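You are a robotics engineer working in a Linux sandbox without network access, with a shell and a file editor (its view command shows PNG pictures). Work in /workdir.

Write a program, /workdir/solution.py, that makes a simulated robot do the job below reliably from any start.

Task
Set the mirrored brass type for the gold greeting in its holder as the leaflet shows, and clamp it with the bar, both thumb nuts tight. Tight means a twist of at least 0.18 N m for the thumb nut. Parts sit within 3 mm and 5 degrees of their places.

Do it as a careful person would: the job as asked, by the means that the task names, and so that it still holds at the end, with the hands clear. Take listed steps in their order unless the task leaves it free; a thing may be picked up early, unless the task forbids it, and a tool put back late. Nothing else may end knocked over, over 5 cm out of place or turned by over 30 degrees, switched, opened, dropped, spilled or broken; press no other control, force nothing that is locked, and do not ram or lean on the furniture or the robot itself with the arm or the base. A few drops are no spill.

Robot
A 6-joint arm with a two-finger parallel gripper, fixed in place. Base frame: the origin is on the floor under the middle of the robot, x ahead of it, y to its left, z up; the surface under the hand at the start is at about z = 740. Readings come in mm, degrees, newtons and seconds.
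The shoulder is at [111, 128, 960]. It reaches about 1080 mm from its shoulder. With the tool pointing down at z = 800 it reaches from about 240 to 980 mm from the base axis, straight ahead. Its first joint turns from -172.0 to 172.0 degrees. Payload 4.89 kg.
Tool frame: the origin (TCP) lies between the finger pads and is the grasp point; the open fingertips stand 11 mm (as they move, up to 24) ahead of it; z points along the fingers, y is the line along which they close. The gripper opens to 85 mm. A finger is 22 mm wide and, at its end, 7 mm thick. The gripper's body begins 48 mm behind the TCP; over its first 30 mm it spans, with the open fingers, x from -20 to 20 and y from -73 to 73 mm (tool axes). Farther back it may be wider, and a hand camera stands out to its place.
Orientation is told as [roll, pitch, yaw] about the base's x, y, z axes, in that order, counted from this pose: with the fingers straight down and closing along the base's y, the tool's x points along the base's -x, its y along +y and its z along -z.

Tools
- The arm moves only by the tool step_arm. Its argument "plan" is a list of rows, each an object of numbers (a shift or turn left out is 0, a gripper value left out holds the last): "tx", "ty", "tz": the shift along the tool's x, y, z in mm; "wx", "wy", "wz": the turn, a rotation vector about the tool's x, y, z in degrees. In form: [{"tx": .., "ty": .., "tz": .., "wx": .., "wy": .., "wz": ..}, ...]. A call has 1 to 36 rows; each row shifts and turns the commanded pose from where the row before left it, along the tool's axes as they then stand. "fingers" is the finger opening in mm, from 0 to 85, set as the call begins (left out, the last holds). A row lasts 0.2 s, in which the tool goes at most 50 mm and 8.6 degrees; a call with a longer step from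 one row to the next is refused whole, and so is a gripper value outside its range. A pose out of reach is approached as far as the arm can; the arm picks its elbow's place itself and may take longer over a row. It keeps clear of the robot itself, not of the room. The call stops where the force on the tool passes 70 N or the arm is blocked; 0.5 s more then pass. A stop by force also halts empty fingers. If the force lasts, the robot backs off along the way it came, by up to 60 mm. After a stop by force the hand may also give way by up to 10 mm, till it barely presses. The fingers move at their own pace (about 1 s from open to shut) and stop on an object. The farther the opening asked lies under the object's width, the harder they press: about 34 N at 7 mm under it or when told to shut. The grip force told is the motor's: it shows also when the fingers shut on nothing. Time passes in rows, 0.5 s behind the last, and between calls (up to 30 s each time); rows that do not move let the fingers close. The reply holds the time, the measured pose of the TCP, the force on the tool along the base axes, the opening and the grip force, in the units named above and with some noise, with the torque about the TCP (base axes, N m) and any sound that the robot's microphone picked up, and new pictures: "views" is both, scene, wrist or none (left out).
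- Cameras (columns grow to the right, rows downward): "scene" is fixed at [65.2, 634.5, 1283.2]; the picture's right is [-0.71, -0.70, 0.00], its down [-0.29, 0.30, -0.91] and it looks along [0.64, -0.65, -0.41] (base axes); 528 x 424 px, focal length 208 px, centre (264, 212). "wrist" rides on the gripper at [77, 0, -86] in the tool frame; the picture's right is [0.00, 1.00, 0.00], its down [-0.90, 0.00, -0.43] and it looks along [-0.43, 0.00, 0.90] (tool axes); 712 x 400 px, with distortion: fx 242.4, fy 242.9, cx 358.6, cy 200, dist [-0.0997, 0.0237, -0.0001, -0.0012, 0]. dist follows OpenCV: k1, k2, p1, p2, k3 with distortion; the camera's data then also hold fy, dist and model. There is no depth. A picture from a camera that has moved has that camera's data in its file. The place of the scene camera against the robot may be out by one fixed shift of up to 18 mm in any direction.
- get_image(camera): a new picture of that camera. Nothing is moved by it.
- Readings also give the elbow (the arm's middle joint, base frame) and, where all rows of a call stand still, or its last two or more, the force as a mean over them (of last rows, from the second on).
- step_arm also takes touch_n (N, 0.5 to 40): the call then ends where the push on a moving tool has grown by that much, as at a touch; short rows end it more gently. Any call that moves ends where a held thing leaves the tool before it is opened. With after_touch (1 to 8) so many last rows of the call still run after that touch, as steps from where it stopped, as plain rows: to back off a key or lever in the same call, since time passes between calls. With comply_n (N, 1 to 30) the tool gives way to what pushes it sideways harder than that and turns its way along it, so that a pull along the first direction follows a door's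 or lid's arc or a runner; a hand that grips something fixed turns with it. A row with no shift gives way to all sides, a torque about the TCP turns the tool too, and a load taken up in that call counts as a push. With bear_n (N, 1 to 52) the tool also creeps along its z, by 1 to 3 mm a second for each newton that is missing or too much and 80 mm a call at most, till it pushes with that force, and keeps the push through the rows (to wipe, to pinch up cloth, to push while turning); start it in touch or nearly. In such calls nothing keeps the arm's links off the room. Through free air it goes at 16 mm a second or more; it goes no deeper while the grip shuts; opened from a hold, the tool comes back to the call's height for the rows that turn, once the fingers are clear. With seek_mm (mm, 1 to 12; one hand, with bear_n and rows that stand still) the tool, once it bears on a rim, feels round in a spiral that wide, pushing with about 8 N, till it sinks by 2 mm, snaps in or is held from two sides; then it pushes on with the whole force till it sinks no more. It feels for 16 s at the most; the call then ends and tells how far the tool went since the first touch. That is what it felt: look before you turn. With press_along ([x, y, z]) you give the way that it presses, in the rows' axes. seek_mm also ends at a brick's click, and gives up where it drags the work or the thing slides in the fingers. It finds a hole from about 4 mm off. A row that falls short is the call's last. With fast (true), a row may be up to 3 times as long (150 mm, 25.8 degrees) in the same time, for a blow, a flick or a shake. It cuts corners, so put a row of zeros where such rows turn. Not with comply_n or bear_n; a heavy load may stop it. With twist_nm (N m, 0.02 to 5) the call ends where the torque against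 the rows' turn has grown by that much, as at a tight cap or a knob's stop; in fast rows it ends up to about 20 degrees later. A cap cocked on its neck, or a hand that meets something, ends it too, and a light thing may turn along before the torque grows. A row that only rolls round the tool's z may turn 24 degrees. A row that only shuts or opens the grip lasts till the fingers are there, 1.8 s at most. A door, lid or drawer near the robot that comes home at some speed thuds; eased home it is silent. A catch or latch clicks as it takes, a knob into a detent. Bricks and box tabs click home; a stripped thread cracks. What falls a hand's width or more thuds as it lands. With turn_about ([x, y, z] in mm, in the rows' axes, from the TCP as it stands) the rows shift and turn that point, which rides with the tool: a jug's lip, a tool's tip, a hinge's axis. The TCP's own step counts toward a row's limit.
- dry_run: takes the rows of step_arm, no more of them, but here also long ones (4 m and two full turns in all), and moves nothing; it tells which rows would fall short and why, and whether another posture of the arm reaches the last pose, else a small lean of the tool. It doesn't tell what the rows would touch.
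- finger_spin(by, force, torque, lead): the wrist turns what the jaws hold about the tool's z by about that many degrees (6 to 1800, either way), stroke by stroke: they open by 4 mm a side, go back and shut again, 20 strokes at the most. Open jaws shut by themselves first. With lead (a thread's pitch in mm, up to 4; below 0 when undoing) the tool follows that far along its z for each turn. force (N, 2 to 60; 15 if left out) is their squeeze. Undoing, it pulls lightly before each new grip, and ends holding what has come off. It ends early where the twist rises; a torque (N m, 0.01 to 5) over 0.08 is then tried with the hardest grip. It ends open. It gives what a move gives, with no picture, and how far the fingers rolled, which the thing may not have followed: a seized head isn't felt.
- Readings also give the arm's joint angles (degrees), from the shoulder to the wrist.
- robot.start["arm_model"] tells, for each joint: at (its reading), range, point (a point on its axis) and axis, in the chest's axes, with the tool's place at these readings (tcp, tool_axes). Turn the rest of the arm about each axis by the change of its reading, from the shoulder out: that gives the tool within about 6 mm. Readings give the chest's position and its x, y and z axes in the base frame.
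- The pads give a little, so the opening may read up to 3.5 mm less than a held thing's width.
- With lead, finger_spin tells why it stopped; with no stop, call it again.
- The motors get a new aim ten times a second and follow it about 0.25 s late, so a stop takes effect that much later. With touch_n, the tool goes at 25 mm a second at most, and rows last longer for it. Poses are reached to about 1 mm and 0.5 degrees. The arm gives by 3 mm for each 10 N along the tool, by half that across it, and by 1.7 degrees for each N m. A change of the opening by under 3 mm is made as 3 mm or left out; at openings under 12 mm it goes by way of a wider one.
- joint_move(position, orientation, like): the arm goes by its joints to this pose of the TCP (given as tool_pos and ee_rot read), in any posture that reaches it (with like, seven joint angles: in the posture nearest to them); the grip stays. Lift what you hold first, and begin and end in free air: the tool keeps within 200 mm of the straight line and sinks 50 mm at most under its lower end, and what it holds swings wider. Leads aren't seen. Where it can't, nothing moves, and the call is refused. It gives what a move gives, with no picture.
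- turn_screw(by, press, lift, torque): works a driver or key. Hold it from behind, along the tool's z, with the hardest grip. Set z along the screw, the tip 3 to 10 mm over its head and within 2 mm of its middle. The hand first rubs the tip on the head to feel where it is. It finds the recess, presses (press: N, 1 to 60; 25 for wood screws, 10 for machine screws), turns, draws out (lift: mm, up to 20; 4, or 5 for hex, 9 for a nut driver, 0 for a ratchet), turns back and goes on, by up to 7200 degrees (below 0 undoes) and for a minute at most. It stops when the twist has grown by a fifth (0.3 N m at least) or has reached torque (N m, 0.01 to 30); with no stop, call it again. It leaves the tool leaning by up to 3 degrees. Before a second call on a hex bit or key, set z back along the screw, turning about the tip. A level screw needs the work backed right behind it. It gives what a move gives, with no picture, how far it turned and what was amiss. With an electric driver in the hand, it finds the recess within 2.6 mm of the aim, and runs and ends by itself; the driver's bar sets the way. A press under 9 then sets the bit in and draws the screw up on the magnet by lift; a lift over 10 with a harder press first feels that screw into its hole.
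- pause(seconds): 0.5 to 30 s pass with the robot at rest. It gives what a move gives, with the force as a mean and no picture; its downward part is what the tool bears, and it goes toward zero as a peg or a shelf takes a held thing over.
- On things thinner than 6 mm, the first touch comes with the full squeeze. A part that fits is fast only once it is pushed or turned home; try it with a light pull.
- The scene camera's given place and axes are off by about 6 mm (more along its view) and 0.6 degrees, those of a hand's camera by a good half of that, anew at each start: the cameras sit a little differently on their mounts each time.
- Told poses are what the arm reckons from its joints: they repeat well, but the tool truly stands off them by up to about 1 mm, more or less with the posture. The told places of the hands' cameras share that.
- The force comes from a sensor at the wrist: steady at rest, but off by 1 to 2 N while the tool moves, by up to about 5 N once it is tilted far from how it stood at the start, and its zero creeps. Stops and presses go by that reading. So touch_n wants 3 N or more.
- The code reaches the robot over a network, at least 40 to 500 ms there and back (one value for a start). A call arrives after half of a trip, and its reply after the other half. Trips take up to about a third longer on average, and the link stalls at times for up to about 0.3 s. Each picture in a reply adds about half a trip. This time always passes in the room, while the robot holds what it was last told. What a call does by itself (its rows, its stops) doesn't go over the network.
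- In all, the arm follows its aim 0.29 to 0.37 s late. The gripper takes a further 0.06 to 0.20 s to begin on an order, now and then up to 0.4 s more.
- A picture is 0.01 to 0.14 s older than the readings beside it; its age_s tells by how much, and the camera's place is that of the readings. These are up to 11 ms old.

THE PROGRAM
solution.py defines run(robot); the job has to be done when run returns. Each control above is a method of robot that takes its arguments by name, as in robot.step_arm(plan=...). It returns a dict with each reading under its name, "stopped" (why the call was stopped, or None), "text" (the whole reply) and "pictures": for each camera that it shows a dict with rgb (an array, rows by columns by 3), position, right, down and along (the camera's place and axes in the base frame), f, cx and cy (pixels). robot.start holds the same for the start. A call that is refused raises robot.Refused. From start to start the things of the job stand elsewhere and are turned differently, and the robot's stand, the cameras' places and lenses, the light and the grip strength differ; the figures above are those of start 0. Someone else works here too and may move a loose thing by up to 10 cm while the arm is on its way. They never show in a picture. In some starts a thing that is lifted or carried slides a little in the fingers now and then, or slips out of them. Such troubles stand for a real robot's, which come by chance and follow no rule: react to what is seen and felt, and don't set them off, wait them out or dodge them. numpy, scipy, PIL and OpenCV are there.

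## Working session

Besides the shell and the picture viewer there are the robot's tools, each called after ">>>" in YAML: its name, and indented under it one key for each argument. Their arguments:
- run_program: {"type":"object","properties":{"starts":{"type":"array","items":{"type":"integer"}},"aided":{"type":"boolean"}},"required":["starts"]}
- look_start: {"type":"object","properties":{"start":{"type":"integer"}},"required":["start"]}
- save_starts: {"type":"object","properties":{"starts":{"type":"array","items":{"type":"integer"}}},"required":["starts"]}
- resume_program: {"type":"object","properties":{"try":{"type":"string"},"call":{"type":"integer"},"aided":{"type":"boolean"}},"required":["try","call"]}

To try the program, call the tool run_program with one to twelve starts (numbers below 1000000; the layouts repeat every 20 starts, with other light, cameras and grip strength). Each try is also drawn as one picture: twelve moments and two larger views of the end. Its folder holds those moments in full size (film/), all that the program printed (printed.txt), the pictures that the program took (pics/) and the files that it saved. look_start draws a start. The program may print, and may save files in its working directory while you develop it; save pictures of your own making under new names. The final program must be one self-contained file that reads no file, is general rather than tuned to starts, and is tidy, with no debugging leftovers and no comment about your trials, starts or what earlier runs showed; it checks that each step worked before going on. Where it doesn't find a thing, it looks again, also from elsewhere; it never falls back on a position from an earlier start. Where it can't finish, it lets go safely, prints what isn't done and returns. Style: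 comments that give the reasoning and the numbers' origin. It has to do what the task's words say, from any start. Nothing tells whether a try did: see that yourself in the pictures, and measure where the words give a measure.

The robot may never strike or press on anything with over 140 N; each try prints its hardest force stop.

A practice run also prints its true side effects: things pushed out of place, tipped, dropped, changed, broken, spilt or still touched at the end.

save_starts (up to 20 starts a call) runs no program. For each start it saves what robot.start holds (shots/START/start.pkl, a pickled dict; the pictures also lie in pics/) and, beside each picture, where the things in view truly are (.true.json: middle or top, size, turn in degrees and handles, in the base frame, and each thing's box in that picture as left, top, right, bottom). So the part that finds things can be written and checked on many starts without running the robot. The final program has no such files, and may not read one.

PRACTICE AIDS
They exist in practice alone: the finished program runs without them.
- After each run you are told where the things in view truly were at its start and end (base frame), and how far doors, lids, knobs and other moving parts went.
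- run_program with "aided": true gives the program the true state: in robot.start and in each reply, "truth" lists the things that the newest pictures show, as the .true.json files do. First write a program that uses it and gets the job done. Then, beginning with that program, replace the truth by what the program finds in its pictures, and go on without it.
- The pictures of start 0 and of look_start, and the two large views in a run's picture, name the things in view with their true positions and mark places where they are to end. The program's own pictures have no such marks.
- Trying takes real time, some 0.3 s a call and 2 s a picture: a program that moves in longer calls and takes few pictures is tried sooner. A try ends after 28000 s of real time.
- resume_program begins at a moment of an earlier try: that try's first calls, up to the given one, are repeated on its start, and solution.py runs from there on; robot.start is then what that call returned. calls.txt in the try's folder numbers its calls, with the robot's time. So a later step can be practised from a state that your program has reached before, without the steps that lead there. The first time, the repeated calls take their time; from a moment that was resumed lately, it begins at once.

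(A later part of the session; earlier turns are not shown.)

```bash
cd /workdir/dev; cat p7_scout.py
```

```text
# ---------------------------------------------------------------------------------------
# Looking for things
# ---------------------------------------------------------------------------------------
FAR, NEAR = 400.0, 200.0            # camera distances for an overview and for a close look


class Scout(Scene):
    """Finds the things with the wrist camera."""

    def __init__(self, robot):
        super().__init__(robot)
        self.first_pictures = robot.start['pictures']
        self.bench = None           # its colour in the wrist camera
        self.survey_views = []
        self.last_seen = {}         # the poses that things had before they went missing

    def snap(self):
        view = self.arm.view()
        view.tones = Tones(view, bench_colour(view) if self.bench is None else self.bench)
        return view

    def look(self, point, distance, turn=0.0, lean=0.0):
        """Views of the point: one, or none if there is no place to see it from."""
        tool = self.viewpoint(np.asarray(point, float), distance, turn, lean)
        if tool is None:
            return []
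        self.travel(tool, look=True)
        return [self.snap()]

    def screens(self):
        """The leaflet has brass type printed on it, which must not be taken for the real."""
        return SHAPES['leaflet'].solids(self.poses['leaflet']) if 'leaflet' in self.poses else []

    def glyphs(self, view):
        return find_glyphs(view, BENCH + POCKET_FLOOR + FACE, self.screens())

    def overviews(self, *first):
        """Overviews of the points given, then of more and more of the bench round the first."""
        grid = [carry(flat(0, 0, BENCH, bearing), (radius, 0, 0))
                for radius in (480, 780) for bearing in range(-60, 121, 20)]
        grid.sort(key=lambda p: np.linalg.norm(p - first[0]))
        for point in [*first, *grid[:10]]:
            yield from self.look(point, FAR)

    # -- the survey at the start ----------------------------------------------------------

    def find_tray(self, *first):
        """The tray's pose follows from the glyphs that stand in their pockets."""
        for view in self.overviews(*first):
            glyphs = self.glyphs(view)
            pockets = np.array([(*POCKET[name], 0) for name in glyphs]).reshape(-1, 3)
            places = np.array([pose[:3, 3] for pose in glyphs.values()]).reshape(-1, 3) * (1, 1, 0)
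            best = []
            for name, pose in glyphs.items():
                tray = flat(*pose[:2, 3], 0, yaw_of(pose)) @ flat(*-np.array(POCKET[name]), 0)
                agree = np.flatnonzero(np.linalg.norm(carry(tray, pockets) - places, axis=1) < 14)
                best = max(best, agree, key=len)
            if len(best) >= 5:
                a, b = (p[best] - p[best].mean(axis=0) for p in (pockets, places))
                tray = flat(0, 0, BENCH, np.degrees(np.arctan2(np.cross(a, b)[:, 2].sum(), np.sum(a * b))))
                tray = shifted(tray, (places[best] - carry(tray, pockets[best])).mean(axis=0) * (1, 1, 0))
                self.poses = {'tray': tray}
                self.bench = bench_colour(view)
                self.note_blocks(view, {name: pose for name, pose in glyphs.items() if apart(pose, tray) < 150})
                return view
        raise GiveUp('the tray of type was not found')

    def calibrate(self):
        """Find how the camera sits on the hand: it is off its told place by up to 7 mm.

        Only the right mount keeps the glyphs in their pockets, at their known height, while
        the hand turns, leans, rises and sinks over the tray. True if such a mount was found."""
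        tray = self.poses['tray']
        centre = carry(tray, UP * (POCKET_FLOOR + FACE))
        names = [n for n in WIDTH if n in self.poses and self.in_pocket(self.poses[n]) == POCKET[n]]
        pockets = np.array([(*POCKET[n], POCKET_FLOOR + FACE) for n in names])
        sightings = []
        for distance, turn, lean in ((230, 0, 22), (330, -95, 0), (220, -45, -15), (320, 45, -15), (210, 95, 0)):
            for view in self.look(centre, distance, turn, lean):
                glyphs = self.glyphs(view)
                seen = [n for n in names if n in glyphs]
                if seen:
                    pixels = np.array([view.project(carry(glyphs[n], UP * FACE)) for n in seen])
                    sightings.append((view, [names.index(n) for n in seen], pixels))
        # How far off may be: the mount, the tray's pose, and each block in its pocket.
        slack = np.r_[[6] * 3, [1] * 3, 10, 10, 0.5, 3, [0.5] * 2 * len(names)]

        def misses(x):
            faces = carry(tray @ flat(*x[6:10]), pockets + np.c_[x[10:].reshape(-1, 2), np.zeros(len(names))])
            pixels = [(view.mounted(x[:6]).project(faces[which]) - seen).ravel() for view, which, seen in sightings]
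            return np.concatenate([*pixels, 0.3 * x / slack])           # pixels scatter by 0.3

        if len(sightings) < 4:
            return False
        x = least_squares(misses, 0 * slack, loss='soft_l1', f_scale=0.4).x
        self.arm.mount = x[:6]
        return np.percentile(np.abs(misses(x)[:-len(x)]), 85) < 0.8

    def survey(self):
        views = [self.arm.view(), View(self.first_pictures['scene'])]
        tones = [Tones(view, bench_colour(view)) for view in views]
        guess, _ = find_rectangle(views, [t.brown for t in tones], [t.bench for t in tones],
                                  (350, 150, BENCH + TRAY_TOP), 800, (TRAY, TRAY), 8, 24)
        self.find_tray(guess[:3, 3])
        for _ in range(3):
            calibrated = self.calibrate()
            views = [self.find_tray(self.poses['tray'][:3, 3])]
            if calibrated:
                break
        else:
            raise GiveUp('the camera could not be calibrated')
        # Type is set from the tray toward its +x side, so the rest is first looked for there.
        tray = self.poses['tray']
        places = self.overviews(carry(tray, (300, 0, 0)), carry(tray, (600, 0, 0)))
        for view in places:
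            views.append(view)
            if len(views) >= 3 and self.find_boards(views):
                break
        else:
            raise GiveUp('the holder or the board with the bar was not found')
        leaflet, score = find_leaflet(views, self.poses['holder'][:3, 3], 550)
        if score > 0.35:
            self.poses['leaflet'] = leaflet
        self.survey_views = views
        for view in views:
            self.note_blocks(view, self.glyphs(view), *self.poses)
        # All are found before any is touched, so that the hand knows what to keep clear of.
        for name in ('bar', *NUTS, *ROWS[0][1], *ROWS[1][1]):
            if name not in self.poses:
                self.last_seen[name] = self.poses['tray' if name in WIDTH else 'rest board']
                self.search(name, views)

    def find_boards(self, views, names=('holder', 'rest board')):
        """The two grey plates, told apart by their size. True if those named were found."""
        found = {}
        for name in names:
            length, width, thick = SHAPES[name].boxes[0][1] * (2, 2, 1)
            centre = np.mean([v.tool[:3, 3] for v in views], axis=0) * (1, 1, 0) + UP * (BENCH + thick)
            pose, score = find_rectangle(views, [v.tones.grey for v in views], [v.tones.bench for v in views],
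                                         centre, 250 + 90 * len(views), (length, width))
            pose, share = fit(SHAPES[name], raised(pose, -thick), views, (8, 8, 0, 0, 0, 4), (7, 5, 3, 2, 1.5))
            if score < 0.45 or share < 0.3:
                return False
            found[name] = pose
        if 'rest board' in found:
            def wood(pose):
                points = carry(pose, [[(x, y, 19) for x in (-52, -8) for y in (-70, 70)]])
                return top_view(views, [v.tones.brown for v in views], points, 0.0).mean()

            found['rest board'] = max((found['rest board'] @ flat(0, 0, 0, a) for a in (0, 180)), key=wood)
        self.poses.update(found)
        return True

    def follow_holder(self, view):
        """Bring the holder's pose up to date from a close view, and with it all that is set in it.
        False if it had to be searched for, which takes the hand elsewhere."""
        before = self.poses['holder']
        solids = self.solids('holder') + self.held_solids()
        pose, share = fit(SHAPES['holder'], before, [view], (5, 5, 1.5, 0, 0, 2), WIDE, solids)
        pose = flat(*pose[:2, 3], BENCH, yaw_of(pose))
        if share < 0.5:
            views = []
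            for view in self.overviews(before[:3, 3]):
                views.append(view)
                if self.find_boards(views, ['holder']):
                    break
            else:
                raise GiveUp('the holder was not found again')
            pose = nearest_turn(self.poses['holder'], before, 2)
        self.poses['holder'] = pose
        for name in self.done:
            self.poses[name] = pose @ between(before, self.poses[name])
        return share >= 0.5

    # -- loose parts ----------------------------------------------------------------------

    def in_pocket(self, pose):
        """The middle of the pocket in which a block at this pose stands, or None."""
        for place in POCKET.values():
            if np.linalg.norm(local(self.poses['tray'], pose[:3, 3])[:2] - place) < 8:
                return place
        return None

    def stood(self, pose, view):
        """A block's pose as one view gives it, set down along the line of sight."""
        pixel = view.project(carry(pose, UP * FACE))
        z = BENCH + POCKET_FLOOR
        for _ in range(2):
            pose = flat(*view.on_level(pixel, z + FACE)[:2], z, yaw_of(pose))
            z = BENCH + POCKET_FLOOR if self.in_pocket(pose) else self.ground(pose[:3, 3])
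        return flat(*view.on_level(pixel, z + FACE)[:2], z, yaw_of(pose))

    def as_before(self, name, pose, ways):
        """Of the turns at which a block looks alike, the one that it had, or has in the tray."""
        return nearest_turn(pose, {**self.last_seen, **self.poses}.get(name, self.poses['tray']), ways)

    def note_blocks(self, view, glyphs, *but):
        """Take note of the blocks that are new, or are clearly not where they were."""
        for name in glyphs.keys() - {self.held, *self.done, *but}:
            pose = self.as_before(name, self.stood(glyphs[name], view), ALIKE.get(name, 1))
            if self.in_pocket(pose) and abs(yaw_of(between(self.poses['tray'], pose))) < 20:
                pose = flat(*pose[:3, 3], yaw_of(self.poses['tray']))
            # A half hidden glyph may pass for another, so a place that is taken stays so.
            if all(apart(pose, known) > 10 for other, known in self.poses.items() if other in WIDTH):
                self.poses[name] = pose

    def confirm(self, name, view):
        """Refine a thing's pose in a close view; False if it is not there."""
        pose = self.poses[name]
        slack = (4, 4, 0, 0, 0, 4) if tilt_of(pose) < 0.1 else (2, 2, 2, 2, 2, 2)
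        # The star looks the same at each fifth of a turn, and the O much the same at any
        # turn, so there the block has to tell.
        turns = {'star': (0, 72, -72, 144, -144), 'O': (0, 6, -6, 12, -12)}.get(name, (0,))
        pose, share = max((fit(SHAPES[name], pose @ flat(0, 0, 0, turn), [view], slack, WIDE, self.solids(name))
                           for turn in turns), key=lambda result: result[1])
        if share > 0.55:
            self.poses[name] = pose
        return share > 0.55

    def lose(self, name):
        self.last_seen[name] = self.poses.pop(name)
        self.done = [other for other in self.done if other != name]

    def votes(self, name, view):
        """Where the view shows the thing's material, leaving out the known things made of the like."""
        if name == 'bar':
            return unexplained(view, view.tones.dark, self.solids('tray', 'holder', 'rest board', 'leaflet'))
        rests = SHAPES['rest board'].solids(self.poses['rest board'])[1:]
        return unexplained(view, view.tones.brass, self.solids('tray', 'holder', 'rest board', 'leaflet', 'bar') + rests)

    def likely_spots(self, name, view):
        """Places in an overview where the thing may be, the likeliest first."""
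        near = self.last_seen[name][:3, 3]
        if name == 'bar':
            pose, score = find_bar([view], near, 350)
            return [pose[:3, 3]] * (score > 0.3)
        glyphs = self.glyphs(view)
        self.note_blocks(view, glyphs, name)
        mask = cv2.morphologyEx(np.uint8(self.votes(name, view) > 0), cv2.MORPH_OPEN, np.ones((3, 3)))
        spots = [spot for spot, _ in blobs(view, mask, BENCH + 18, 200, 3500 if name in WIDTH else 1600)
                 if np.linalg.norm(spot - near) < 400 and view.sees(spot[None], self.screens())[0]]
        spots.sort(key=lambda spot: np.linalg.norm(spot - near))
        return [carry(self.stood(glyphs[name], view), UP * 16)] + spots if name in glyphs else spots

    def examine(self, name, spot):
        """Look at a spot from three sides. True if the thing is there, whichever way up."""
        shape = SHAPES[name]
        views = [view for turn in (-100, 0, 100) for view in self.look(spot, NEAR + shape.radius, turn)]
        if len(views) < 2:
            return False
        votes = [self.votes(name, view) for view in views]
        if name == 'bar':
            level = find_bar(views, spot, 80)[0]
            starts = [level @ frame((0, 0, z), spin((0, pitch, 0)) @ spin((roll, 0, 0)))
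                      for z in range(-18, 31, 6) for pitch in range(-12, 13, 4) for roll in (0, 90)]
        else:
            middle = find_middle(views, votes, spot, shape.radius / 2)
            turns = all_ways_up(range(0, 181, 30), range(0, 180, 20)) if name in WIDTH else all_ways_up(range(0, 91, 15), [0])
            starts = [frame(middle, turn) for turn in turns]
        # A block that shows its glyph is best started from that, at each turn at which it looks alike.
        ways = ALIKE.get(name, 1)
        guesses = [self.stood(glyphs[name], view) @ flat(0, 0, 0, 360 * way / ways) for view in views
                   if name in WIDTH and name in (glyphs := self.glyphs(view)) for way in range(ways)]
        starts = [start @ frame(-shape.middle) for start in starts]
        pose, share, vote = find_pose(shape, views, votes, starts, guesses, self.solids())
        # The dark face round a glyph votes against its block, so only a block may vote low.
        if share < 0.5 or vote < (0.0 if name in WIDTH else 0.5):
            return False
        if name not in WIDTH and tilt_of(pose) > 90:
            pose = pose @ frame(2 * shape.middle, (180, 0, 0))          # the same either way up
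        if name in TWO_WAY:
            pose = self.as_before(name, pose, 2)
        # Most things lie level on a known height; where that fits as well, it is the surer.
        middle = carry(pose, shape.middle) - shape.middle
        z = min(BENCH + np.array([0, POCKET_FLOOR, REST_BOARD[2], TRAY_TOP, REST_TOP]), key=lambda h: abs(h - middle[2]))
        level = flat(*(middle + shape.middle)[:2], z, yaw_of(pose))
        level, level_share = fit(shape, level, views, (2, 2, 0, 0, 0, 2), solids=self.solids())
        if tilt_of(pose) < 10 and level_share > share - 0.04:
            pose = level
        self.poses[name] = pose
        return True

    def search(self, name, views=()):
        """Find a thing: in the views at hand, then in overviews round where it was last."""
        tried = []
        more_views = self.overviews(self.last_seen[name][:3, 3], self.poses['holder'][:3, 3])
        for view in itertools.chain(views[::-1], more_views):
            for spot in self.likely_spots(name, view)[:3]:
                if sum(np.linalg.norm(spot - other) < 25 for other in tried) < 2 and len(tried) < 14:
                    tried.append(spot)
                    if self.examine(name, spot):
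                        return
        raise GiveUp(f'the {name} was not found')

    def free_spot(self):
        """A point amid bare bench, in easy reach and not far from the holder."""
        step, holder = 10.0, self.poses['holder'][:3, 3]
        points = level_grid(holder, 500, step)
        bare = top_view(self.survey_views, [v.tones.bench for v in self.survey_views], points, 0.0)
        room = step * cv2.distanceTransform(np.uint8(cv2.medianBlur(bare, 3) > 0.5), cv2.DIST_L2, 5)
        for solid in self.solids():
            room = np.minimum(room, box_distance(points, *solid))
        awkward = np.maximum(np.abs(np.hypot(points[..., 0], points[..., 1]) - 620) - 130, 0)
        score = np.minimum(room, 150) - 0.1 * np.linalg.norm(points - holder, axis=-1) - awkward
        return points.reshape(-1, 3)[score.argmax()]
```

```bash
cd /workdir/dev; cat p8_hands.py p9_job.py
```

```text
# ---------------------------------------------------------------------------------------
# Picking things up and putting them down
# ---------------------------------------------------------------------------------------
class Grip:
    """A way to hold a thing: the tool's pose in the thing's axes, and the width gripped.

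    The fingers close along the y of the axes given and point along their -z, pitched by so
    many degrees. Their ends lie that far past the centre and aside of it."""

    def __init__(self, centre, axes, width, pitch=0, past=0, aside=0):
        turn = spin(axes) @ spin((0, pitch, 0)) @ FINGERS_DOWN
        self.pose = frame(centre, turn) @ frame((aside, 0, past - tip_ahead(width)))
        self.width = width
        self.hold = 1.0             # how much of the contact needed for a firm hold it has


def setting_grips(name):
    """Grips from above with which the thing can be set in its place, the best first."""
    if name in WIDTH:
        # The fingertips stay 5 mm over the holder's walls, and the 22 mm wide fingers keep
        # 2.5 mm back from the side that will lie against the block before.
        x = min(0.0, WIDTH[name] / 2 - 13.5)
        return [Grip((x, 0, 14), (0, 0, yaw), HEAD) for yaw in (180, 0)]
    if name in NUTS:
        return [Grip((0, 0, 2.5), (0, 0, yaw), 2 * NUT_RADIUS) for yaw in range(0, 360, 15)]
    # Between the type there is no room for fingers, so the bar is held between type and stud.
    # The camera is best on the side from which it sees the most of the bar.
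    return [Grip((side * 80, 0, 1.5), (0, 0, yaw + 90 - 90 * side), BAR[1])
            for yaw in (0, 180) for side in (1, -1)]


@functools.cache
def shifting_grips(name):
    """Grips from all round, for moving a thing that cannot be taken by a setting grip."""
    # Pairs of faces: their middle, their axes, how far apart they are, and their size.
    if name in WIDTH:
        faces = [((0, 0, 19), (0, 0, yaw), HEAD, (WIDTH[name], NECK - SHOULDER)) for yaw in (0, 180)]
        faces += [((0, 0, 15), (0, 0, yaw), WIDTH[name], (HEAD, NECK)) for yaw in (90, -90)]
        faces += [((0, 0, 16), (roll, 0, 0), FACE, (WIDTH[name] - 6, HEAD - 6)) for roll in (90, -90)]
    elif name in NUTS:
        faces = [((0, 0, 6), (0, 0, yaw), 2 * NUT_RADIUS, (4, NUT_HEIGHT)) for yaw in range(0, 360, 20)]
    else:
        faces = [((x, 0, 5), (0, 0, yaw), BAR[1], (22, BAR[2])) for x in (0, 30, -30) for yaw in (0, 180)]
    grips = []
    for centre, axes, width, (across, high) in faces:
        spots = level_grid((0, 0, 0), 4, 1).reshape(-1, 3)[:, (0, 2, 1)] * (across / 9, 0, high / 9)
        spots = carry(frame(centre, axes), spots)
        for pitch, past, aside in itertools.product(range(0, 360, 10), (9, 6, 3, 0, -3), (0, -5, 5)):
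            grip = Grip(centre, axes, width, pitch, past, aside)
            x, _, z = local(grip.pose, spots).T
            # The outermost 1.5 mm of a pad may miss; 220 mm^2, or most of a small face, is firm.
            share = np.mean((np.abs(x) < 9.5) & (z < tip_ahead(width) - 1.5))
            grip.hold = min(1.0, share / min(0.7, 220 / (across * high)))
            grips += [grip] * int(grip.hold > 0.45)
    return grips


def lean_of(tool):
    return 180.0 - tilt_of(tool)


def backed(tool, distance):
    return tool @ frame((0, 0, -distance))


class Handler(Scout):
    """Takes things wherever and however they lie."""

    HOVER = 50.0                    # how far back from a grip the last picture is taken
    MAX_LEAN = 62.0                 # beyond that the hand's body nears the bench

    def __init__(self, robot):
        super().__init__(robot)
        self.grip = None

    def opening(self, name, grip):
        """The widest opening with which the grip can be reached, or None if there is no room."""
        tool = self.poses[name] @ grip.pose
        if lean_of(tool) > self.MAX_LEAN or self.room(tool, grip.width + 4) < 0.8:
            return None
        for gap in grip.width + np.array([16, 11, 7]):
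            way = [tool, backed(tool, 12), backed(tool, 25), self.aloft(backed(tool, self.HOVER), gap),
                   raised(tool, 60)]
            if all(self.room(pose, gap) > 0.8 for pose in way[:-1]) and self.arm.solve(way[-1]) is not None:
                return gap
        return None

    def resting_tool(self, name, in_hand, width, spot, ups):
        """The tool's pose for resting the thing on the spot with one of these directions up."""
        outward = unit(spot * (1, 1, 0))
        for up in ups:
            pose = frame(turn=swing(np.array(up, float), UP))
            low = min(carry(pose, corner_points(b))[:, 2].min() for b in SHAPES[name].boxes)
            pose = shifted(pose, -carry(pose, SHAPES[name].middle) * (1, 1, 0) - UP * low)
            tools = [flat(*spot, yaw) @ pose @ np.linalg.inv(in_hand) for yaw in range(0, 360, 30)]
            if lean_of(tools[0]) > self.MAX_LEAN:
                continue
            # Best with the fingers pointing away from the robot, or the camera on its side.
            for tool in sorted(tools, key=lambda t: outward @ (t[:3, 0] - 4 * t[:3, 2]))[:8]:
                if all(self.room(t, width + 12, name) > 1 for t in (tool, backed(tool, 40), raised(tool, 60))):
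                    return tool
        return None

    def ways_up(self, name):
        """The directions in a thing that may be up when it is put down: the wanted, then others."""
        if name in WIDTH:
            return [(0, 0, 1)], [(1, 0, 0), (-1, 0, 0), (0, 1, 0), (0, -1, 0)]
        return [(0, 0, 1), (1e-6, 0, -1)], []

    def choose_grip(self, name):
        """A grip, the opening for it, and whether the thing can be set in place with it."""
        pose = self.poses[name]
        grips = setting_grips(name)
        if name in NUTS:
            grips.sort(key=lambda g: unit(pose[:3, 3]) @ (pose @ g.pose)[:3, 0])
        elif name == 'bar':
            grips.sort(key=lambda g: np.linalg.norm(carry(pose, g.pose[:3, 3])) + 200 * (g.pose[0, 0] * g.pose[0, 3] > 0))
        for grip in grips:
            if gap := self.opening(name, grip):
                return grip, gap, True
        spot = self.free_spot()
        for ups in filter(None, self.ways_up(name)):
            def strain(grip):
                """Much lean now or when putting down, a slight hold, or a hand that has to roll."""
                tool = pose @ grip.pose
                lean = max(lean_of(tool), np.degrees(np.arccos(min(1.0, np.max(ups @ -grip.pose[:3, 2])))))
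                return lean + 50 * (1 - grip.hold) + 60 * abs(tool[2, 1]) if lean < self.MAX_LEAN else np.inf

            for grip in sorted((g for g in shifting_grips(name) if strain(g) < np.inf), key=strain):
                if gap := self.opening(name, grip):
                    if self.resting_tool(name, np.linalg.inv(grip.pose), grip.width, spot, ups) is not None:
                        return grip, gap, False
        self.lose(name)
        raise Setback(f'there is no room to grip the {name}')

    def holding(self):
        """The pads give up to 3.5 mm; empty, the fingers shut right up."""
        return self.held is not None and -4.5 < self.arm.gap - self.grip.width < 3

    def check_hold(self):
        if not self.holding():
            raise Setback(f'the {self.held} is not in the fingers')

    def pick(self, name):
        """Lift the thing. True if it is held by a setting grip."""
        if name not in self.poses:
            self.search(name)
        for _ in range(3):
            grip, gap, for_setting = self.choose_grip(name)
            before = self.poses[name]
            hover = backed(before @ grip.pose, self.HOVER)
            self.travel(self.aloft(hover, gap), gap, look=True)
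            view = self.snap()
            if name in WIDTH:
                self.note_blocks(view, self.glyphs(view), name)
            if not self.confirm(name, view):
                self.lose(name)
                raise Setback(f'the {name} is not where it was')
            tool = self.poses[name] @ grip.pose
            change = between(before @ grip.pose, tool)
            if np.linalg.norm(change[:3, 3]) < 8 and abs(yaw_of(change)) < 10 and (gap := self.opening(name, grip)):
                break
        else:
            raise Setback(f'the {name} does not stay put')
        self.go(backed(tool, 35), backed(tool, 22), fingers=float(gap))
        # A touch more than 2 mm short of the grip is something in the way.
        if self.arm.feel(tool, 6, 4) and np.linalg.norm(self.arm.pose[:3, 3] - tool[:3, 3]) > 2:
            self.lose(name)
            self.go(backed(tool, 35))
            raise Setback(f'the fingers met something on the way to the {name}')
        self.arm.set_fingers(0)
        self.held, self.grip, self.in_hand = name, grip, between(self.arm.pose, self.poses.pop(name))
        # The pads draw the thing to the middle between them.
        self.in_hand[1, 3] = np.linalg.inv(grip.pose)[1, 3]
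        self.check_hold()
        self.go(raised(self.arm.aim, 12), step_mm=6)
        self.go(self.aloft(self.arm.aim, grip.width), step_mm=15)
        self.check_hold()
        return for_setting

    def let_go(self, more, back):
        """Open by so much more than the grip, and draw back out of the way."""
        self.check_hold()
        name, self.held = self.held, None
        self.poses[name] = self.arm.pose @ self.in_hand
        self.arm.set_fingers(self.grip.width + more)
        self.go(backed(self.arm.aim, back), step_mm=15, look=True)

    def put_down(self):
        """Rest what is held on bare bench, upright if the grip allows."""
        name, width = self.held, self.grip.width
        wanted, others = self.ways_up(name)
        tool = self.resting_tool(name, self.in_hand, width, self.free_spot(), wanted + others)
        if tool is None:
            raise GiveUp(f'there is no place to put the {name} down')
        self.travel(self.aloft(tool, width), step_mm=20)
        self.go(raised(tool, 20), step_mm=15)
        self.arm.feel(raised(tool, -8), 5, 3)
        self.let_go(12, 40)
        self.lose(name)

    def take(self, name):
        """End with the thing held by a setting grip, shifting it first where need be."""
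        for _ in range(4):
            if self.held == name or self.pick(name):
                return
            self.put_down()
        raise Setback(f'the {name} could not be stood upright')

    def recover(self):
        """After a setback: rise clear, and note if the thing in the fingers has gone."""
        arm = self.arm
        arm.run([arm.aim] * 2, free=False)
        if self.held and not self.holding():
            self.last_seen[self.held] = arm.pose @ self.in_hand
            self.held = None
            # Fingers that shut on the wrong thing, or at a slant, must not lift it.
            if arm.gap > 3:
                arm.set_fingers(min(arm.gap + 10, 85))
        self.go(self.aloft(raised(arm.aim, 10), arm.gap), step_mm=15)


# ---------------------------------------------------------------------------------------
# The job
# ---------------------------------------------------------------------------------------
def block_places():
    """Each block's pose on the holder. The rows are 130 mm long in channels of 131."""
    places = {}
    for side, names in ROWS:
        edge = CHANNEL_END
        for name in names:
            places[name] = flat(edge - WIDTH[name] / 2, side * ROW_Y, PLATE[2])
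            edge -= WIDTH[name]
    return places


PLACES = {**block_places(), 'bar': flat(0, 0, COLLAR_TOP),
          **{name: flat(side * STUD_X, 0, COLLAR_TOP + BAR[2]) for name, side in zip(NUTS, (1, -1))}}
THREAD = 6.0                        # a nut put on its stud rests this far above the bar
NUT_GAP = 38.0
TWIST = 0.26                        # N m: well over the 0.18 asked, and gentle for an M6 thread


class Job(Handler):
    """The leaflet's steps. Each ends with a check, and raises Setback if that fails."""

    def __init__(self, robot):
        super().__init__(robot)
        self.tight = set()

    def on_holder(self):
        """The pose of the held thing in the holder's axes."""
        return between(self.poses['holder'], self.arm.pose @ self.in_hand)

    def above(self, place):
        """How far the held thing is above its place."""
        return self.on_holder()[2, 3] - place[2, 3]

    def tool_for(self, place):
        return self.poses['holder'] @ place @ np.linalg.inv(self.in_hand)

    def hover(self, place, offset, slack):
        """Bring the held thing to an offset from its place, and measure it and the holder in
        one picture, so that the camera's own errors cancel. Returns the tool's pose for the place.

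        A thing that slides in the fingers mostly sinks; slack is how far off it may be besides.
        What sits so that the fingers would not go into the holder is put down to be taken anew."""
        name = self.held
        for _ in range(3):
            planned = self.tool_for(place)
            self.travel(shifted(planned, self.poses['holder'][:3, :3] @ offset), step_mm=20, look=True)
            self.check_hold()
            view, believed = self.snap(), self.arm.pose @ self.in_hand
            pose, share = fit(SHAPES[name], believed, [view], slack, WIDE)
            for sunk in (4, 8, 12):
                other = fit(SHAPES[name], raised(believed, -sunk), [view], slack, WIDE)
                pose, share = other if other[1] > share + 0.08 else (pose, share)
            if share > 0.55:
                self.in_hand = between(self.arm.pose, pose)
            if not self.follow_holder(view):
                continue
            tool = self.tool_for(place)
            askew = tilt_of(self.grip.pose @ self.in_hand) > 8 or self.room(tool, self.grip.width + 4) < 0.3
            if share <= 0.55 or askew:
                self.put_down()
                raise Setback(f'the {name} sat askew in the fingers')
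            if apart(tool, planned) < 12:
                return tool
        raise Setback('the holder does not stay put')

    def lower(self, tool, place, within):
        """Feel the held thing down into its place. Where it stays on a rim, rub it round there."""
        arm = self.arm
        arm.feel(raised(tool, -3), 6, 1.5)
        self.check_hold()
        if self.above(place) > within:
            arm.run([arm.aim] * 6, free=False, bear_n=10, seek_mm=2.5)
            arm.forget_aim()
            self.check_hold()
        if self.above(place) > within:
            raise Setback(f'the {self.held} stops {self.above(place):.0f} mm above its place')

    def view_holder(self):
        """A view of the whole holder, lying across the picture."""
        middle = carry(self.poses['holder'], UP * COLLAR_TOP)
        turn = yaw_of(self.poses['holder']) - np.degrees(np.arctan2(middle[1], middle[0]))
        for view in self.look(middle, 230, turn % 180 - 90):
            return view
        raise Setback('there is no room to look at the holder')

    def inspect(self, name, place, view):
        """Check in a picture from above that a thing just let go sits in its place."""
        self.follow_holder(view)
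        wanted = self.poses['holder'] @ place
        # Between the dark faces of the type the bar's edges do not show.
        type_area = [(self.poses['holder'], box(2 * CHANNEL_END, 2 * CHANNEL_SIDE, (0, PLATE[2] + FACE)))]
        solids = self.solids(name) + type_area * (name == 'bar')
        pose, share = fit(SHAPES[name], wanted, [view], (2, 1, 2, 3, 3, 2), WIDE, solids)
        miss = between(wanted, pose)
        if share < (0.65 if name == 'bar' else 0.5) or np.linalg.norm(miss[:3, 3]) > 2.8 or tilt_of(miss) > 4.5:
            self.lose(name)
            raise Setback(f'the {name} does not sit in its place')
        self.poses[name] = wanted
        self.done.append(name)

    def set_block(self, name, attempt):
        arm, place = self.arm, PLACES[name]
        self.take(name)
        tool = self.hover(place, (0, 0, 48), (1.5, 2, 3, 1, 5, 3))
        along = self.poses['holder'][:3, 0]
        # It comes down 2 mm off the block before it and is then pushed up to that, with 4 N
        # or a little more: the arm gives 1 mm to that, and the holder stays put.
        aside, pressed = shifted(tool, -2 * along), shifted(tool, 2.5 * along)
        push = 4.0 + attempt
        self.go(raised(aside, 36))
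        if arm.feel(raised(aside, 11.5), 6, 4) and self.above(place) > 14:
            raise Setback(f'the {name} met something above its place')
        if name in (ROWS[0][1][-1], ROWS[1][1][-1]):
            # The last of a row has 1 mm to spare, so it is pushed up while over the end wall.
            arm.feel(raised(pressed, 11.5), push, 0.7)
            self.lower(raised(arm.aim, -11.5), place, 2.5)
        else:
            self.lower(aside, place, 2.5)
            self.go(raised(arm.aim, 3), free=False)
            arm.feel(raised(pressed, arm.aim[2, 3] - tool[2, 3]), push, 0.7)
            arm.feel(raised(arm.aim, -4), 4, 1.0)
        self.let_go(7, 48)
        self.inspect(name, place, self.snap())

    def fit_bar(self, name, attempt):
        self.take(name)
        # Either way round will do; the hand turns the less.
        place = nearest_turn(PLACES[name], self.on_holder(), 2)
        # It is measured beside the holder, since its edges are lost against the dark type. One
        # view cannot tell a sag from a shift along the bar, which the pads hardly allow.
        side = np.sign(local(self.poses['holder'], (0, 0, 0))[1]) or 1
        tool = self.hover(place, (0, 65 * side, 45), (0.3, 1, 3, 0, 0, 1))
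        self.go(raised(tool, 45), raised(tool, 30), step_mm=15)
        self.lower(tool, place, 2.0)
        self.let_go(10, 50)
        self.inspect(name, place, self.view_holder())

    def nut_place(self, name):
        """A nut's place, turned so that the hand has the most room for its right-angle strokes."""
        place = PLACES[name]
        outward = unit(carry(self.poses['holder'], place[:3, 3]) * (1, 1, 0))

        def ease(yaw):
            tools = [self.tool_for(place @ flat(0, 0, 20, yaw + more)) for more in (0, -90, -45, 45, 90)]
            return min(15, *(self.room(tool, 40, name) for tool in tools)) - 3 * outward @ tools[0][:3, 0]

        return place @ flat(0, 0, 0, max(range(0, 360, 20), key=ease))

    def reach_nut(self, name):
        """Put the open fingers round a nut that is on its stud. Returns its place and height over it."""
        self.in_hand = np.linalg.inv(setting_grips(name)[0].pose)
        place = self.nut_place(name)
        for _ in range(3):
            self.travel(raised(self.tool_for(place), 50), NUT_GAP, look=True)
            view = self.snap()
            if self.follow_holder(view):
                break
        wanted = self.poses['holder'] @ place
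        pose, share = max((fit(SHAPES[name], raised(wanted, z), [view], (0.4, 0.4, 3, 0, 0, 0), solids=self.solids(name))
                           for z in (0, 5)), key=lambda result: result[1])
        if share < 0.5:
            self.lose(name)
            raise Setback(f'the {name} is not on its stud')
        height = max(0.0, pose[2, 3] - wanted[2, 3])
        self.go(raised(self.tool_for(place), height + 14))
        if self.arm.feel(raised(self.tool_for(place), height), 6, 3) and self.above(place) > height + 2:
            raise Setback(f'the fingers met something on the way to the {name}')
        return place, height

    def spin_nut(self, turns):
        """Returns the turns made, and why it stopped early, if it did. The fingers end open."""
        self.arm.read(self.arm.robot.finger_spin(by=360.0 * turns, lead=PITCH, torque=TWIST, force=20))
        self.arm.forget_aim()
        return abs(self.arm.reply['fingers rolled']) / 360, self.arm.reply['stopped'] or ''

    def run_nut_down(self, name, attempt):
        """Screw a nut down till it all but touches. The bar lies on the type, so a nut
        tightened alone would lever its other end up."""
        if name not in self.poses and self.held != name:
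            self.search(name)
        stud = self.poses['holder'] @ PLACES[name]
        if name in self.poses and apart(self.poses[name], stud) < 2.5 and tilt_of(self.poses[name]) < 8:
            place, height = self.reach_nut(name)
        else:
            self.take(name)
            place = self.nut_place(name)
            tool = self.hover(place, (0, 0, 35), (1.5, 2, 3, 3, 3, 0))
            self.go(raised(tool, THREAD + 9))
            self.lower(raised(tool, THREAD - 2), place, THREAD + 1.8)
            height, self.held = THREAD, None
            self.in_hand[2, 3] = self.grip.pose[2, 3]       # as it is gripped from the first turn on
        self.poses[name] = self.poses['holder'] @ place
        # One turn takes up the thread. A call lasts a minute at most, which is nearly three.
        for most in (1.0, 2.5, 2.5, 2.5):
            if height < 0.5:
                break
            turns, stopped = self.spin_nut(min(most, (height - 0.3) / PITCH))
            height -= turns * PITCH
            if stopped:
                break
            # The arm may stick on steps as small as the lead, so it is set to the nut's height anew.
            self.go(raised(self.tool_for(place), height + 8), raised(self.tool_for(place), height), free=False)
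        self.go(raised(self.arm.aim, 55), step_mm=15, look=True)
        self.inspect(name, place, self.snap())

    def tighten_nut(self, name, attempt):
        if name not in self.done:
            self.run_nut_down(name, attempt)
        place, _ = self.reach_nut(name)
        _, stopped = self.spin_nut(2)
        self.go(raised(self.arm.aim, 55), step_mm=15)
        if 'torque asked for' not in stopped:
            raise Setback(f'the {name} did not come tight: {stopped or "it still turns"}')
        self.tight.add(name)

    def persist(self, step, *arguments):
        """Go at a step till it works out, six times at the most."""
        for attempt in range(6):
            try:
                if attempt:
                    self.recover()
                if self.held and attempt % 3 == 2:      # twice in vain with one grip: take it anew
                    self.put_down()
                return step(*arguments, attempt)
            except Setback as setback:
                print(f'Setback: {setback}')
        raise GiveUp('the same step failed six times')

    def carry_out(self):
        self.persist(lambda attempt: self.survey())
        for name in block_places():
            self.persist(self.set_block, name)
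        self.persist(self.fit_bar, 'bar')
        for name in NUTS:
            self.persist(self.run_nut_down, name)
        # Each nut works on the other through the bar, so they are tightened in turn, twice.
        for name in NUTS[::-1] * 2:
            self.persist(self.tighten_nut, name)

    def stand_clear(self, attempt):
        if self.held:
            self.put_down()
        self.go(raised(self.arm.aim, max(0.0, BENCH + 220 - self.arm.aim[2, 3])))


def run(robot):
    job = Job(robot)
    try:
        job.carry_out()
    except (GiveUp, robot.Refused) as reason:
        print(f'Cannot go on: {reason}')
    try:
        job.persist(job.stand_clear)
    except (GiveUp, robot.Refused) as reason:
        print(f'The hand could not be brought clear: {reason}')
    left = [f'{name} not in place' for name in PLACES if name not in job.done]
    left += [f'{name} not tight' for name in NUTS if name not in job.tight]
    print(f'Not done: {", ".join(left)}' if left else 'The type is set and clamped, both nuts tight.')
```

```bash
cd /workdir/dev; cat dbg.py lg.py rp.py lib.py dbgdraw.py mont.py
```

```text
# ---- DEV ONLY ----
import pickle as _pk, time as _tm, sys as _sy, traceback as _tb
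np.set_printoptions(precision=1, suppress=True, linewidth=200)
class _Rec:
    def __init__(s, robot):
        s.r = robot; s.start = robot.start; s.Refused = robot.Refused; s.log = [('start', {}, s._lite(robot.start))]
    def _lite(s, r):
        r = dict(r)
        if r.get('pictures'):
            r['pictures'] = {k: dict(p, rgb=cv2.imencode('.png', np.asarray(p['rgb']))[1]) for k, p in r['pictures'].items()}
        return r
    def __getattr__(s, n):
        f = getattr(s.r, n)
        def g(**k):
            r = f(**k); s.log.append((n, k, s._lite(r)))
            if r.get('stopped') and 'as much as was asked' not in r['stopped'] or n == 'finger_spin': D('   STOP', n, r['stopped'], r.get('fingers rolled', ''))
            if r.get('sound') or r.get('sounds'): D('   SOUND', r.get('sound') or r.get('sounds'))
            return r
        return g
_run = run
_lines = []
def D(*a):
    _lines.append(f'[{len(_R.log)-1 if "_R" in globals() else 0}] ' + ' '.join(f'{x:.2f}' if isinstance(x, float) else str(x) for x in a))
def _p6(p): return np.r_[p[:3, 3], spin_vector(p[:3, :3])]
_fit = fit
def fit(shape, pose, views, slack, *a, **k):
    r = _fit(shape, pose, views, slack, *a, **k); who = _sy._getframe(1).f_code.co_name
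    if who not in ('find_glyphs', 'find_pose', '<listcomp>'):
        D('   fit', who, [n for n in SHAPES if SHAPES[n] is shape], _p6(between(pose, r[0])), r[1])
    return r
_fp = find_pose
def find_pose(*a):
    r = _fp(*a); D('   find_pose', r[0][:3, 3], 'tilt', tilt_of(r[0]), 'yaw', yaw_of(r[0]), 'share', r[1], 'vote', r[2]); return r
def _wrap(cls, n):
    f = getattr(cls, n)
    def g(s, *a, **k):
        if n not in ('choose_grip', 'free_spot'): D(n, *[x for x in a if isinstance(x, (str, int)) or np.shape(x) == (3,) and isinstance(x, np.ndarray)], 't', float(s.arm.reply['t']))
        r = f(s, *a, **k)
        if n == 'choose_grip': D('  grip', _p6(r[0].pose)[:3], 'lean', lean_of(s.poses[a[0]] @ r[0].pose), r[1], r[2], 'at', s.poses[a[0]][:3, 3])
        if n == 'free_spot': D('  spot', r)
        return r
    setattr(cls, n, g)
for _n in ('set_block', 'fit_bar', 'run_nut_down', 'tighten_nut', 'search', 'examine', 'put_down', 'recover', 'choose_grip', 'free_spot'): _wrap(Job, _n)
_ji = Job.__init__
def _init(s, r):
    global _J; _J = s; _ji(s, r)
Job.__init__ = _init
_ar = Arm.run
def _arun(s, poses, look=False, free=True, **o):
    r = _ar(s, poses, look, free, **o)
    if ('touch_n' in o or 'bear_n' in o) and _J.held:
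        p = _J.on_holder(); n = _J.held
        D('   seek' if 'bear_n' in o else '   feel', bool(r), p[:3, 3] - PLACES[n][:3, 3], 'yaw', yaw_of(p), 'F', s.force @ _J.poses['holder'][:3, :3], 'M', np.round(np.array(s.reply['moment']) @ _J.poses['holder'][:3, :3] * 10, 1), 'gap', float(s.gap))
    return r
Arm.run = _arun
_pr = print
def print(*a): D('!!', *a); _pr(f'[{len(_R.log)-1}]', *a)
def run(robot):
    global _R
    _R = _Rec(robot)
    try: _run(_R)
    except Exception: _pr(_tb.format_exc()[-900:]); D(_tb.format_exc())
    finally:
        _pk.dump(_R.log, open('rec.pkl', 'wb')); open('log.txt', 'w').write('\n'.join(_lines) + '\n')
import sys,re,glob
# lg.py run start from to : part of a log
d=sorted(glob.glob(f'/workdir/runs/{int(sys.argv[1]):03d}_start{sys.argv[2]}'))[0]
L=open(d+'/log.txt').read().split('\n'); rs=[tuple(map(int,a.split('-'))) for a in sys.argv[3:]]
for l in L:
    m=re.match(r'\[(\d+)\]',l)
    if m and any(a<=int(m[1])<=b for a,b in rs): print(re.sub(' +',' ',l)[:150])
# replay helpers
from lib import *
import glob
def rundir(run,start=None):
    return sorted(glob.glob(f'/workdir/runs/{run:03d}_start{"*" if start is None else start}'))[0]
def record(run,start=None):
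    log=pickle.load(open(rundir(run,start)+'/rec.pkl','rb'))
    for n,k,r in log:
        for p in (r.get('pictures') or {}).values(): p['rgb']=cv2.imdecode(p['rgb'],1)
    return log
class End(BaseException): pass
class Replay:
    class Refused(Exception): pass
    def __init__(s,log,stop=None): s.log=log; s.start=log[0][2]; s.i=0; s.stop=stop or len(log)-1
    def __getattr__(s,n):
        def g(**k):
            if s.i>=s.stop: raise End()
            s.i+=1; assert s.log[s.i][0]==n,(s.i,n,s.log[s.i][0]); return s.log[s.i][2]
        return g
import glob as _g,pickle,json,sys,time
for _f in sorted(_g.glob('/workdir/dev/p[0-9]_*.py')): exec(compile(open(_f).read(),_f,'exec'))
np.set_printoptions(precision=2,suppress=True,linewidth=200)
from mont import mont
class Fake:
    def __init__(s,n): s.start=pickle.load(open(f'/workdir/shots/{n}/start.pkl','rb'))
def pose_of(r): return frame(r['tool_pos'],Rotation.from_euler('xyz',r['ee_rot'],degrees=True).as_matrix()@FINGERS_DOWN)
def view_of(r): return View(r['pictures']['wrist'],pose_of(r),r['finger_gap'])
from lib import *
def draw(view,items,scale=2,crop=None,boxes=(),solids=(),reach=2):
    """items: (shape,pose); red = model points, green = found edges"""
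    im=cv2.resize(view.image.astype(np.uint8)[:,:,::-1],None,fx=scale,fy=scale,interpolation=cv2.INTER_CUBIC)
    def px(p): return tuple(int(v) for v in np.round((p+.5)*scale-.5))
    for shape,pose in items:
        pts,pix,nrm,n=find_edges(view,shape,pose,reach,solids)
        if len(pts):
            for a in pix: cv2.circle(im,px(a),1,(0,255,0),-1)
            for a in view.project(carry(pose,pts)): cv2.circle(im,px(a),0,(0,0,255),-1)
    for pose,b in boxes:
        C=np.array([[b[i,0],b[j,1],b[k,2]] for i in(0,1) for j in(0,1) for k in(0,1)])
        for i in range(8):
            for d in(1,2,4):
                if not i&d:
                    L=carry(pose,np.linspace(C[i],C[i|d],10))
                    if local(view.camera,L)[:,2].min()<10: continue
                    cv2.polylines(im,[np.array([px(p) for p in view.project(L)],np.int32)],False,(255,255,0),1)
    if crop is not None:
        c,hw,hh=crop; c=view.project(np.array(c,float)) if len(c)==3 else np.array(c)
        im=cv2.getRectSubPix(im,(2*hw*scale,2*hh*scale),tuple(map(float,(c+.5)*scale-.5)))
    return im
import cv2,numpy as np,glob,sys
def mont(ims,n,out='/tmp/m.png'):
    ims=list(ims)
    while len(ims)%n: ims.append(ims[0]*0)
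    cv2.imwrite(out,np.vstack([np.hstack(ims[i:i+n]) for i in range(0,len(ims),n)]))
```

```bash
cd /workdir/dev; for s in 1 3 4 5; do echo == $s; grep -n '!!' ../runs/023_start$s/log.txt | cut -c1-150; done; ls ../runs/023_start4
```

```text
== 1
96:[101] !! Setback: stopped in row 23: the held thing left the tool; the commanded pose is now the measured one
104:[107] !! Setback: there is no room to grip the L
112:[113] !! Setback: there is no room to grip the L
120:[119] !! Setback: there is no room to grip the L
128:[125] !! Setback: there is no room to grip the L
136:[131] !! Setback: there is no room to grip the L
137:[131] !! Cannot go on: the same step failed six times
138:[132] !! Not done: L not in place, O not in place, V not in place, E not in place, heart not in place, bar not in place, first nut not in place, s
== 3
23:[24] !! Setback: stopped in row 4: the held thing left the tool; the commanded pose is now the measured one
79:[88] !! Setback: stopped in row 7: the held thing left the tool; the commanded pose is now the measured one
176:[199] !! Setback: stopped in row 4: the held thing left the tool; the commanded pose is now the measured one
206:[228] !! Setback: stopped in row 7: the held thing left the tool; the commanded pose is now the measured one
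214:[234] !! Setback: there is no room to grip the bar
222:[240] !! Setback: there is no room to grip the bar
230:[246] !! Setback: there is no room to grip the bar
238:[252] !! Setback: there is no room to grip the bar
246:[258] !! Setback: there is no room to grip the bar
247:[258] !! Cannot go on: the same step failed six times
248:[259] !! Not done: bar not in place, first nut not in place, second nut not in place, first nut not tight, second nut not tight
== 4
171:[171] !! Cannot go on: there is no place to put the bar down
174:[171] !! The hand could not be brought clear: there is no place to put the bar down
175:[171] !! Not done: bar not in place, first nut not in place, second nut not in place, first nut not tight, second nut not tight
== 5
92:[97] !! Setback: stopped in row 4: the held thing left the tool; the commanded pose is now the measured one
181:[183] !! Cannot go on: there is no place to put the bar down
184:[183] !! The hand could not be brought clear: there is no place to put the bar down
185:[183] !! Not done: bar not in place, first nut not in place, second nut not in place, first nut not tight, second nut not tight
calls.txt
film
film.png
log.txt
pics
printed.txt
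rec.pkl
solution.py
```

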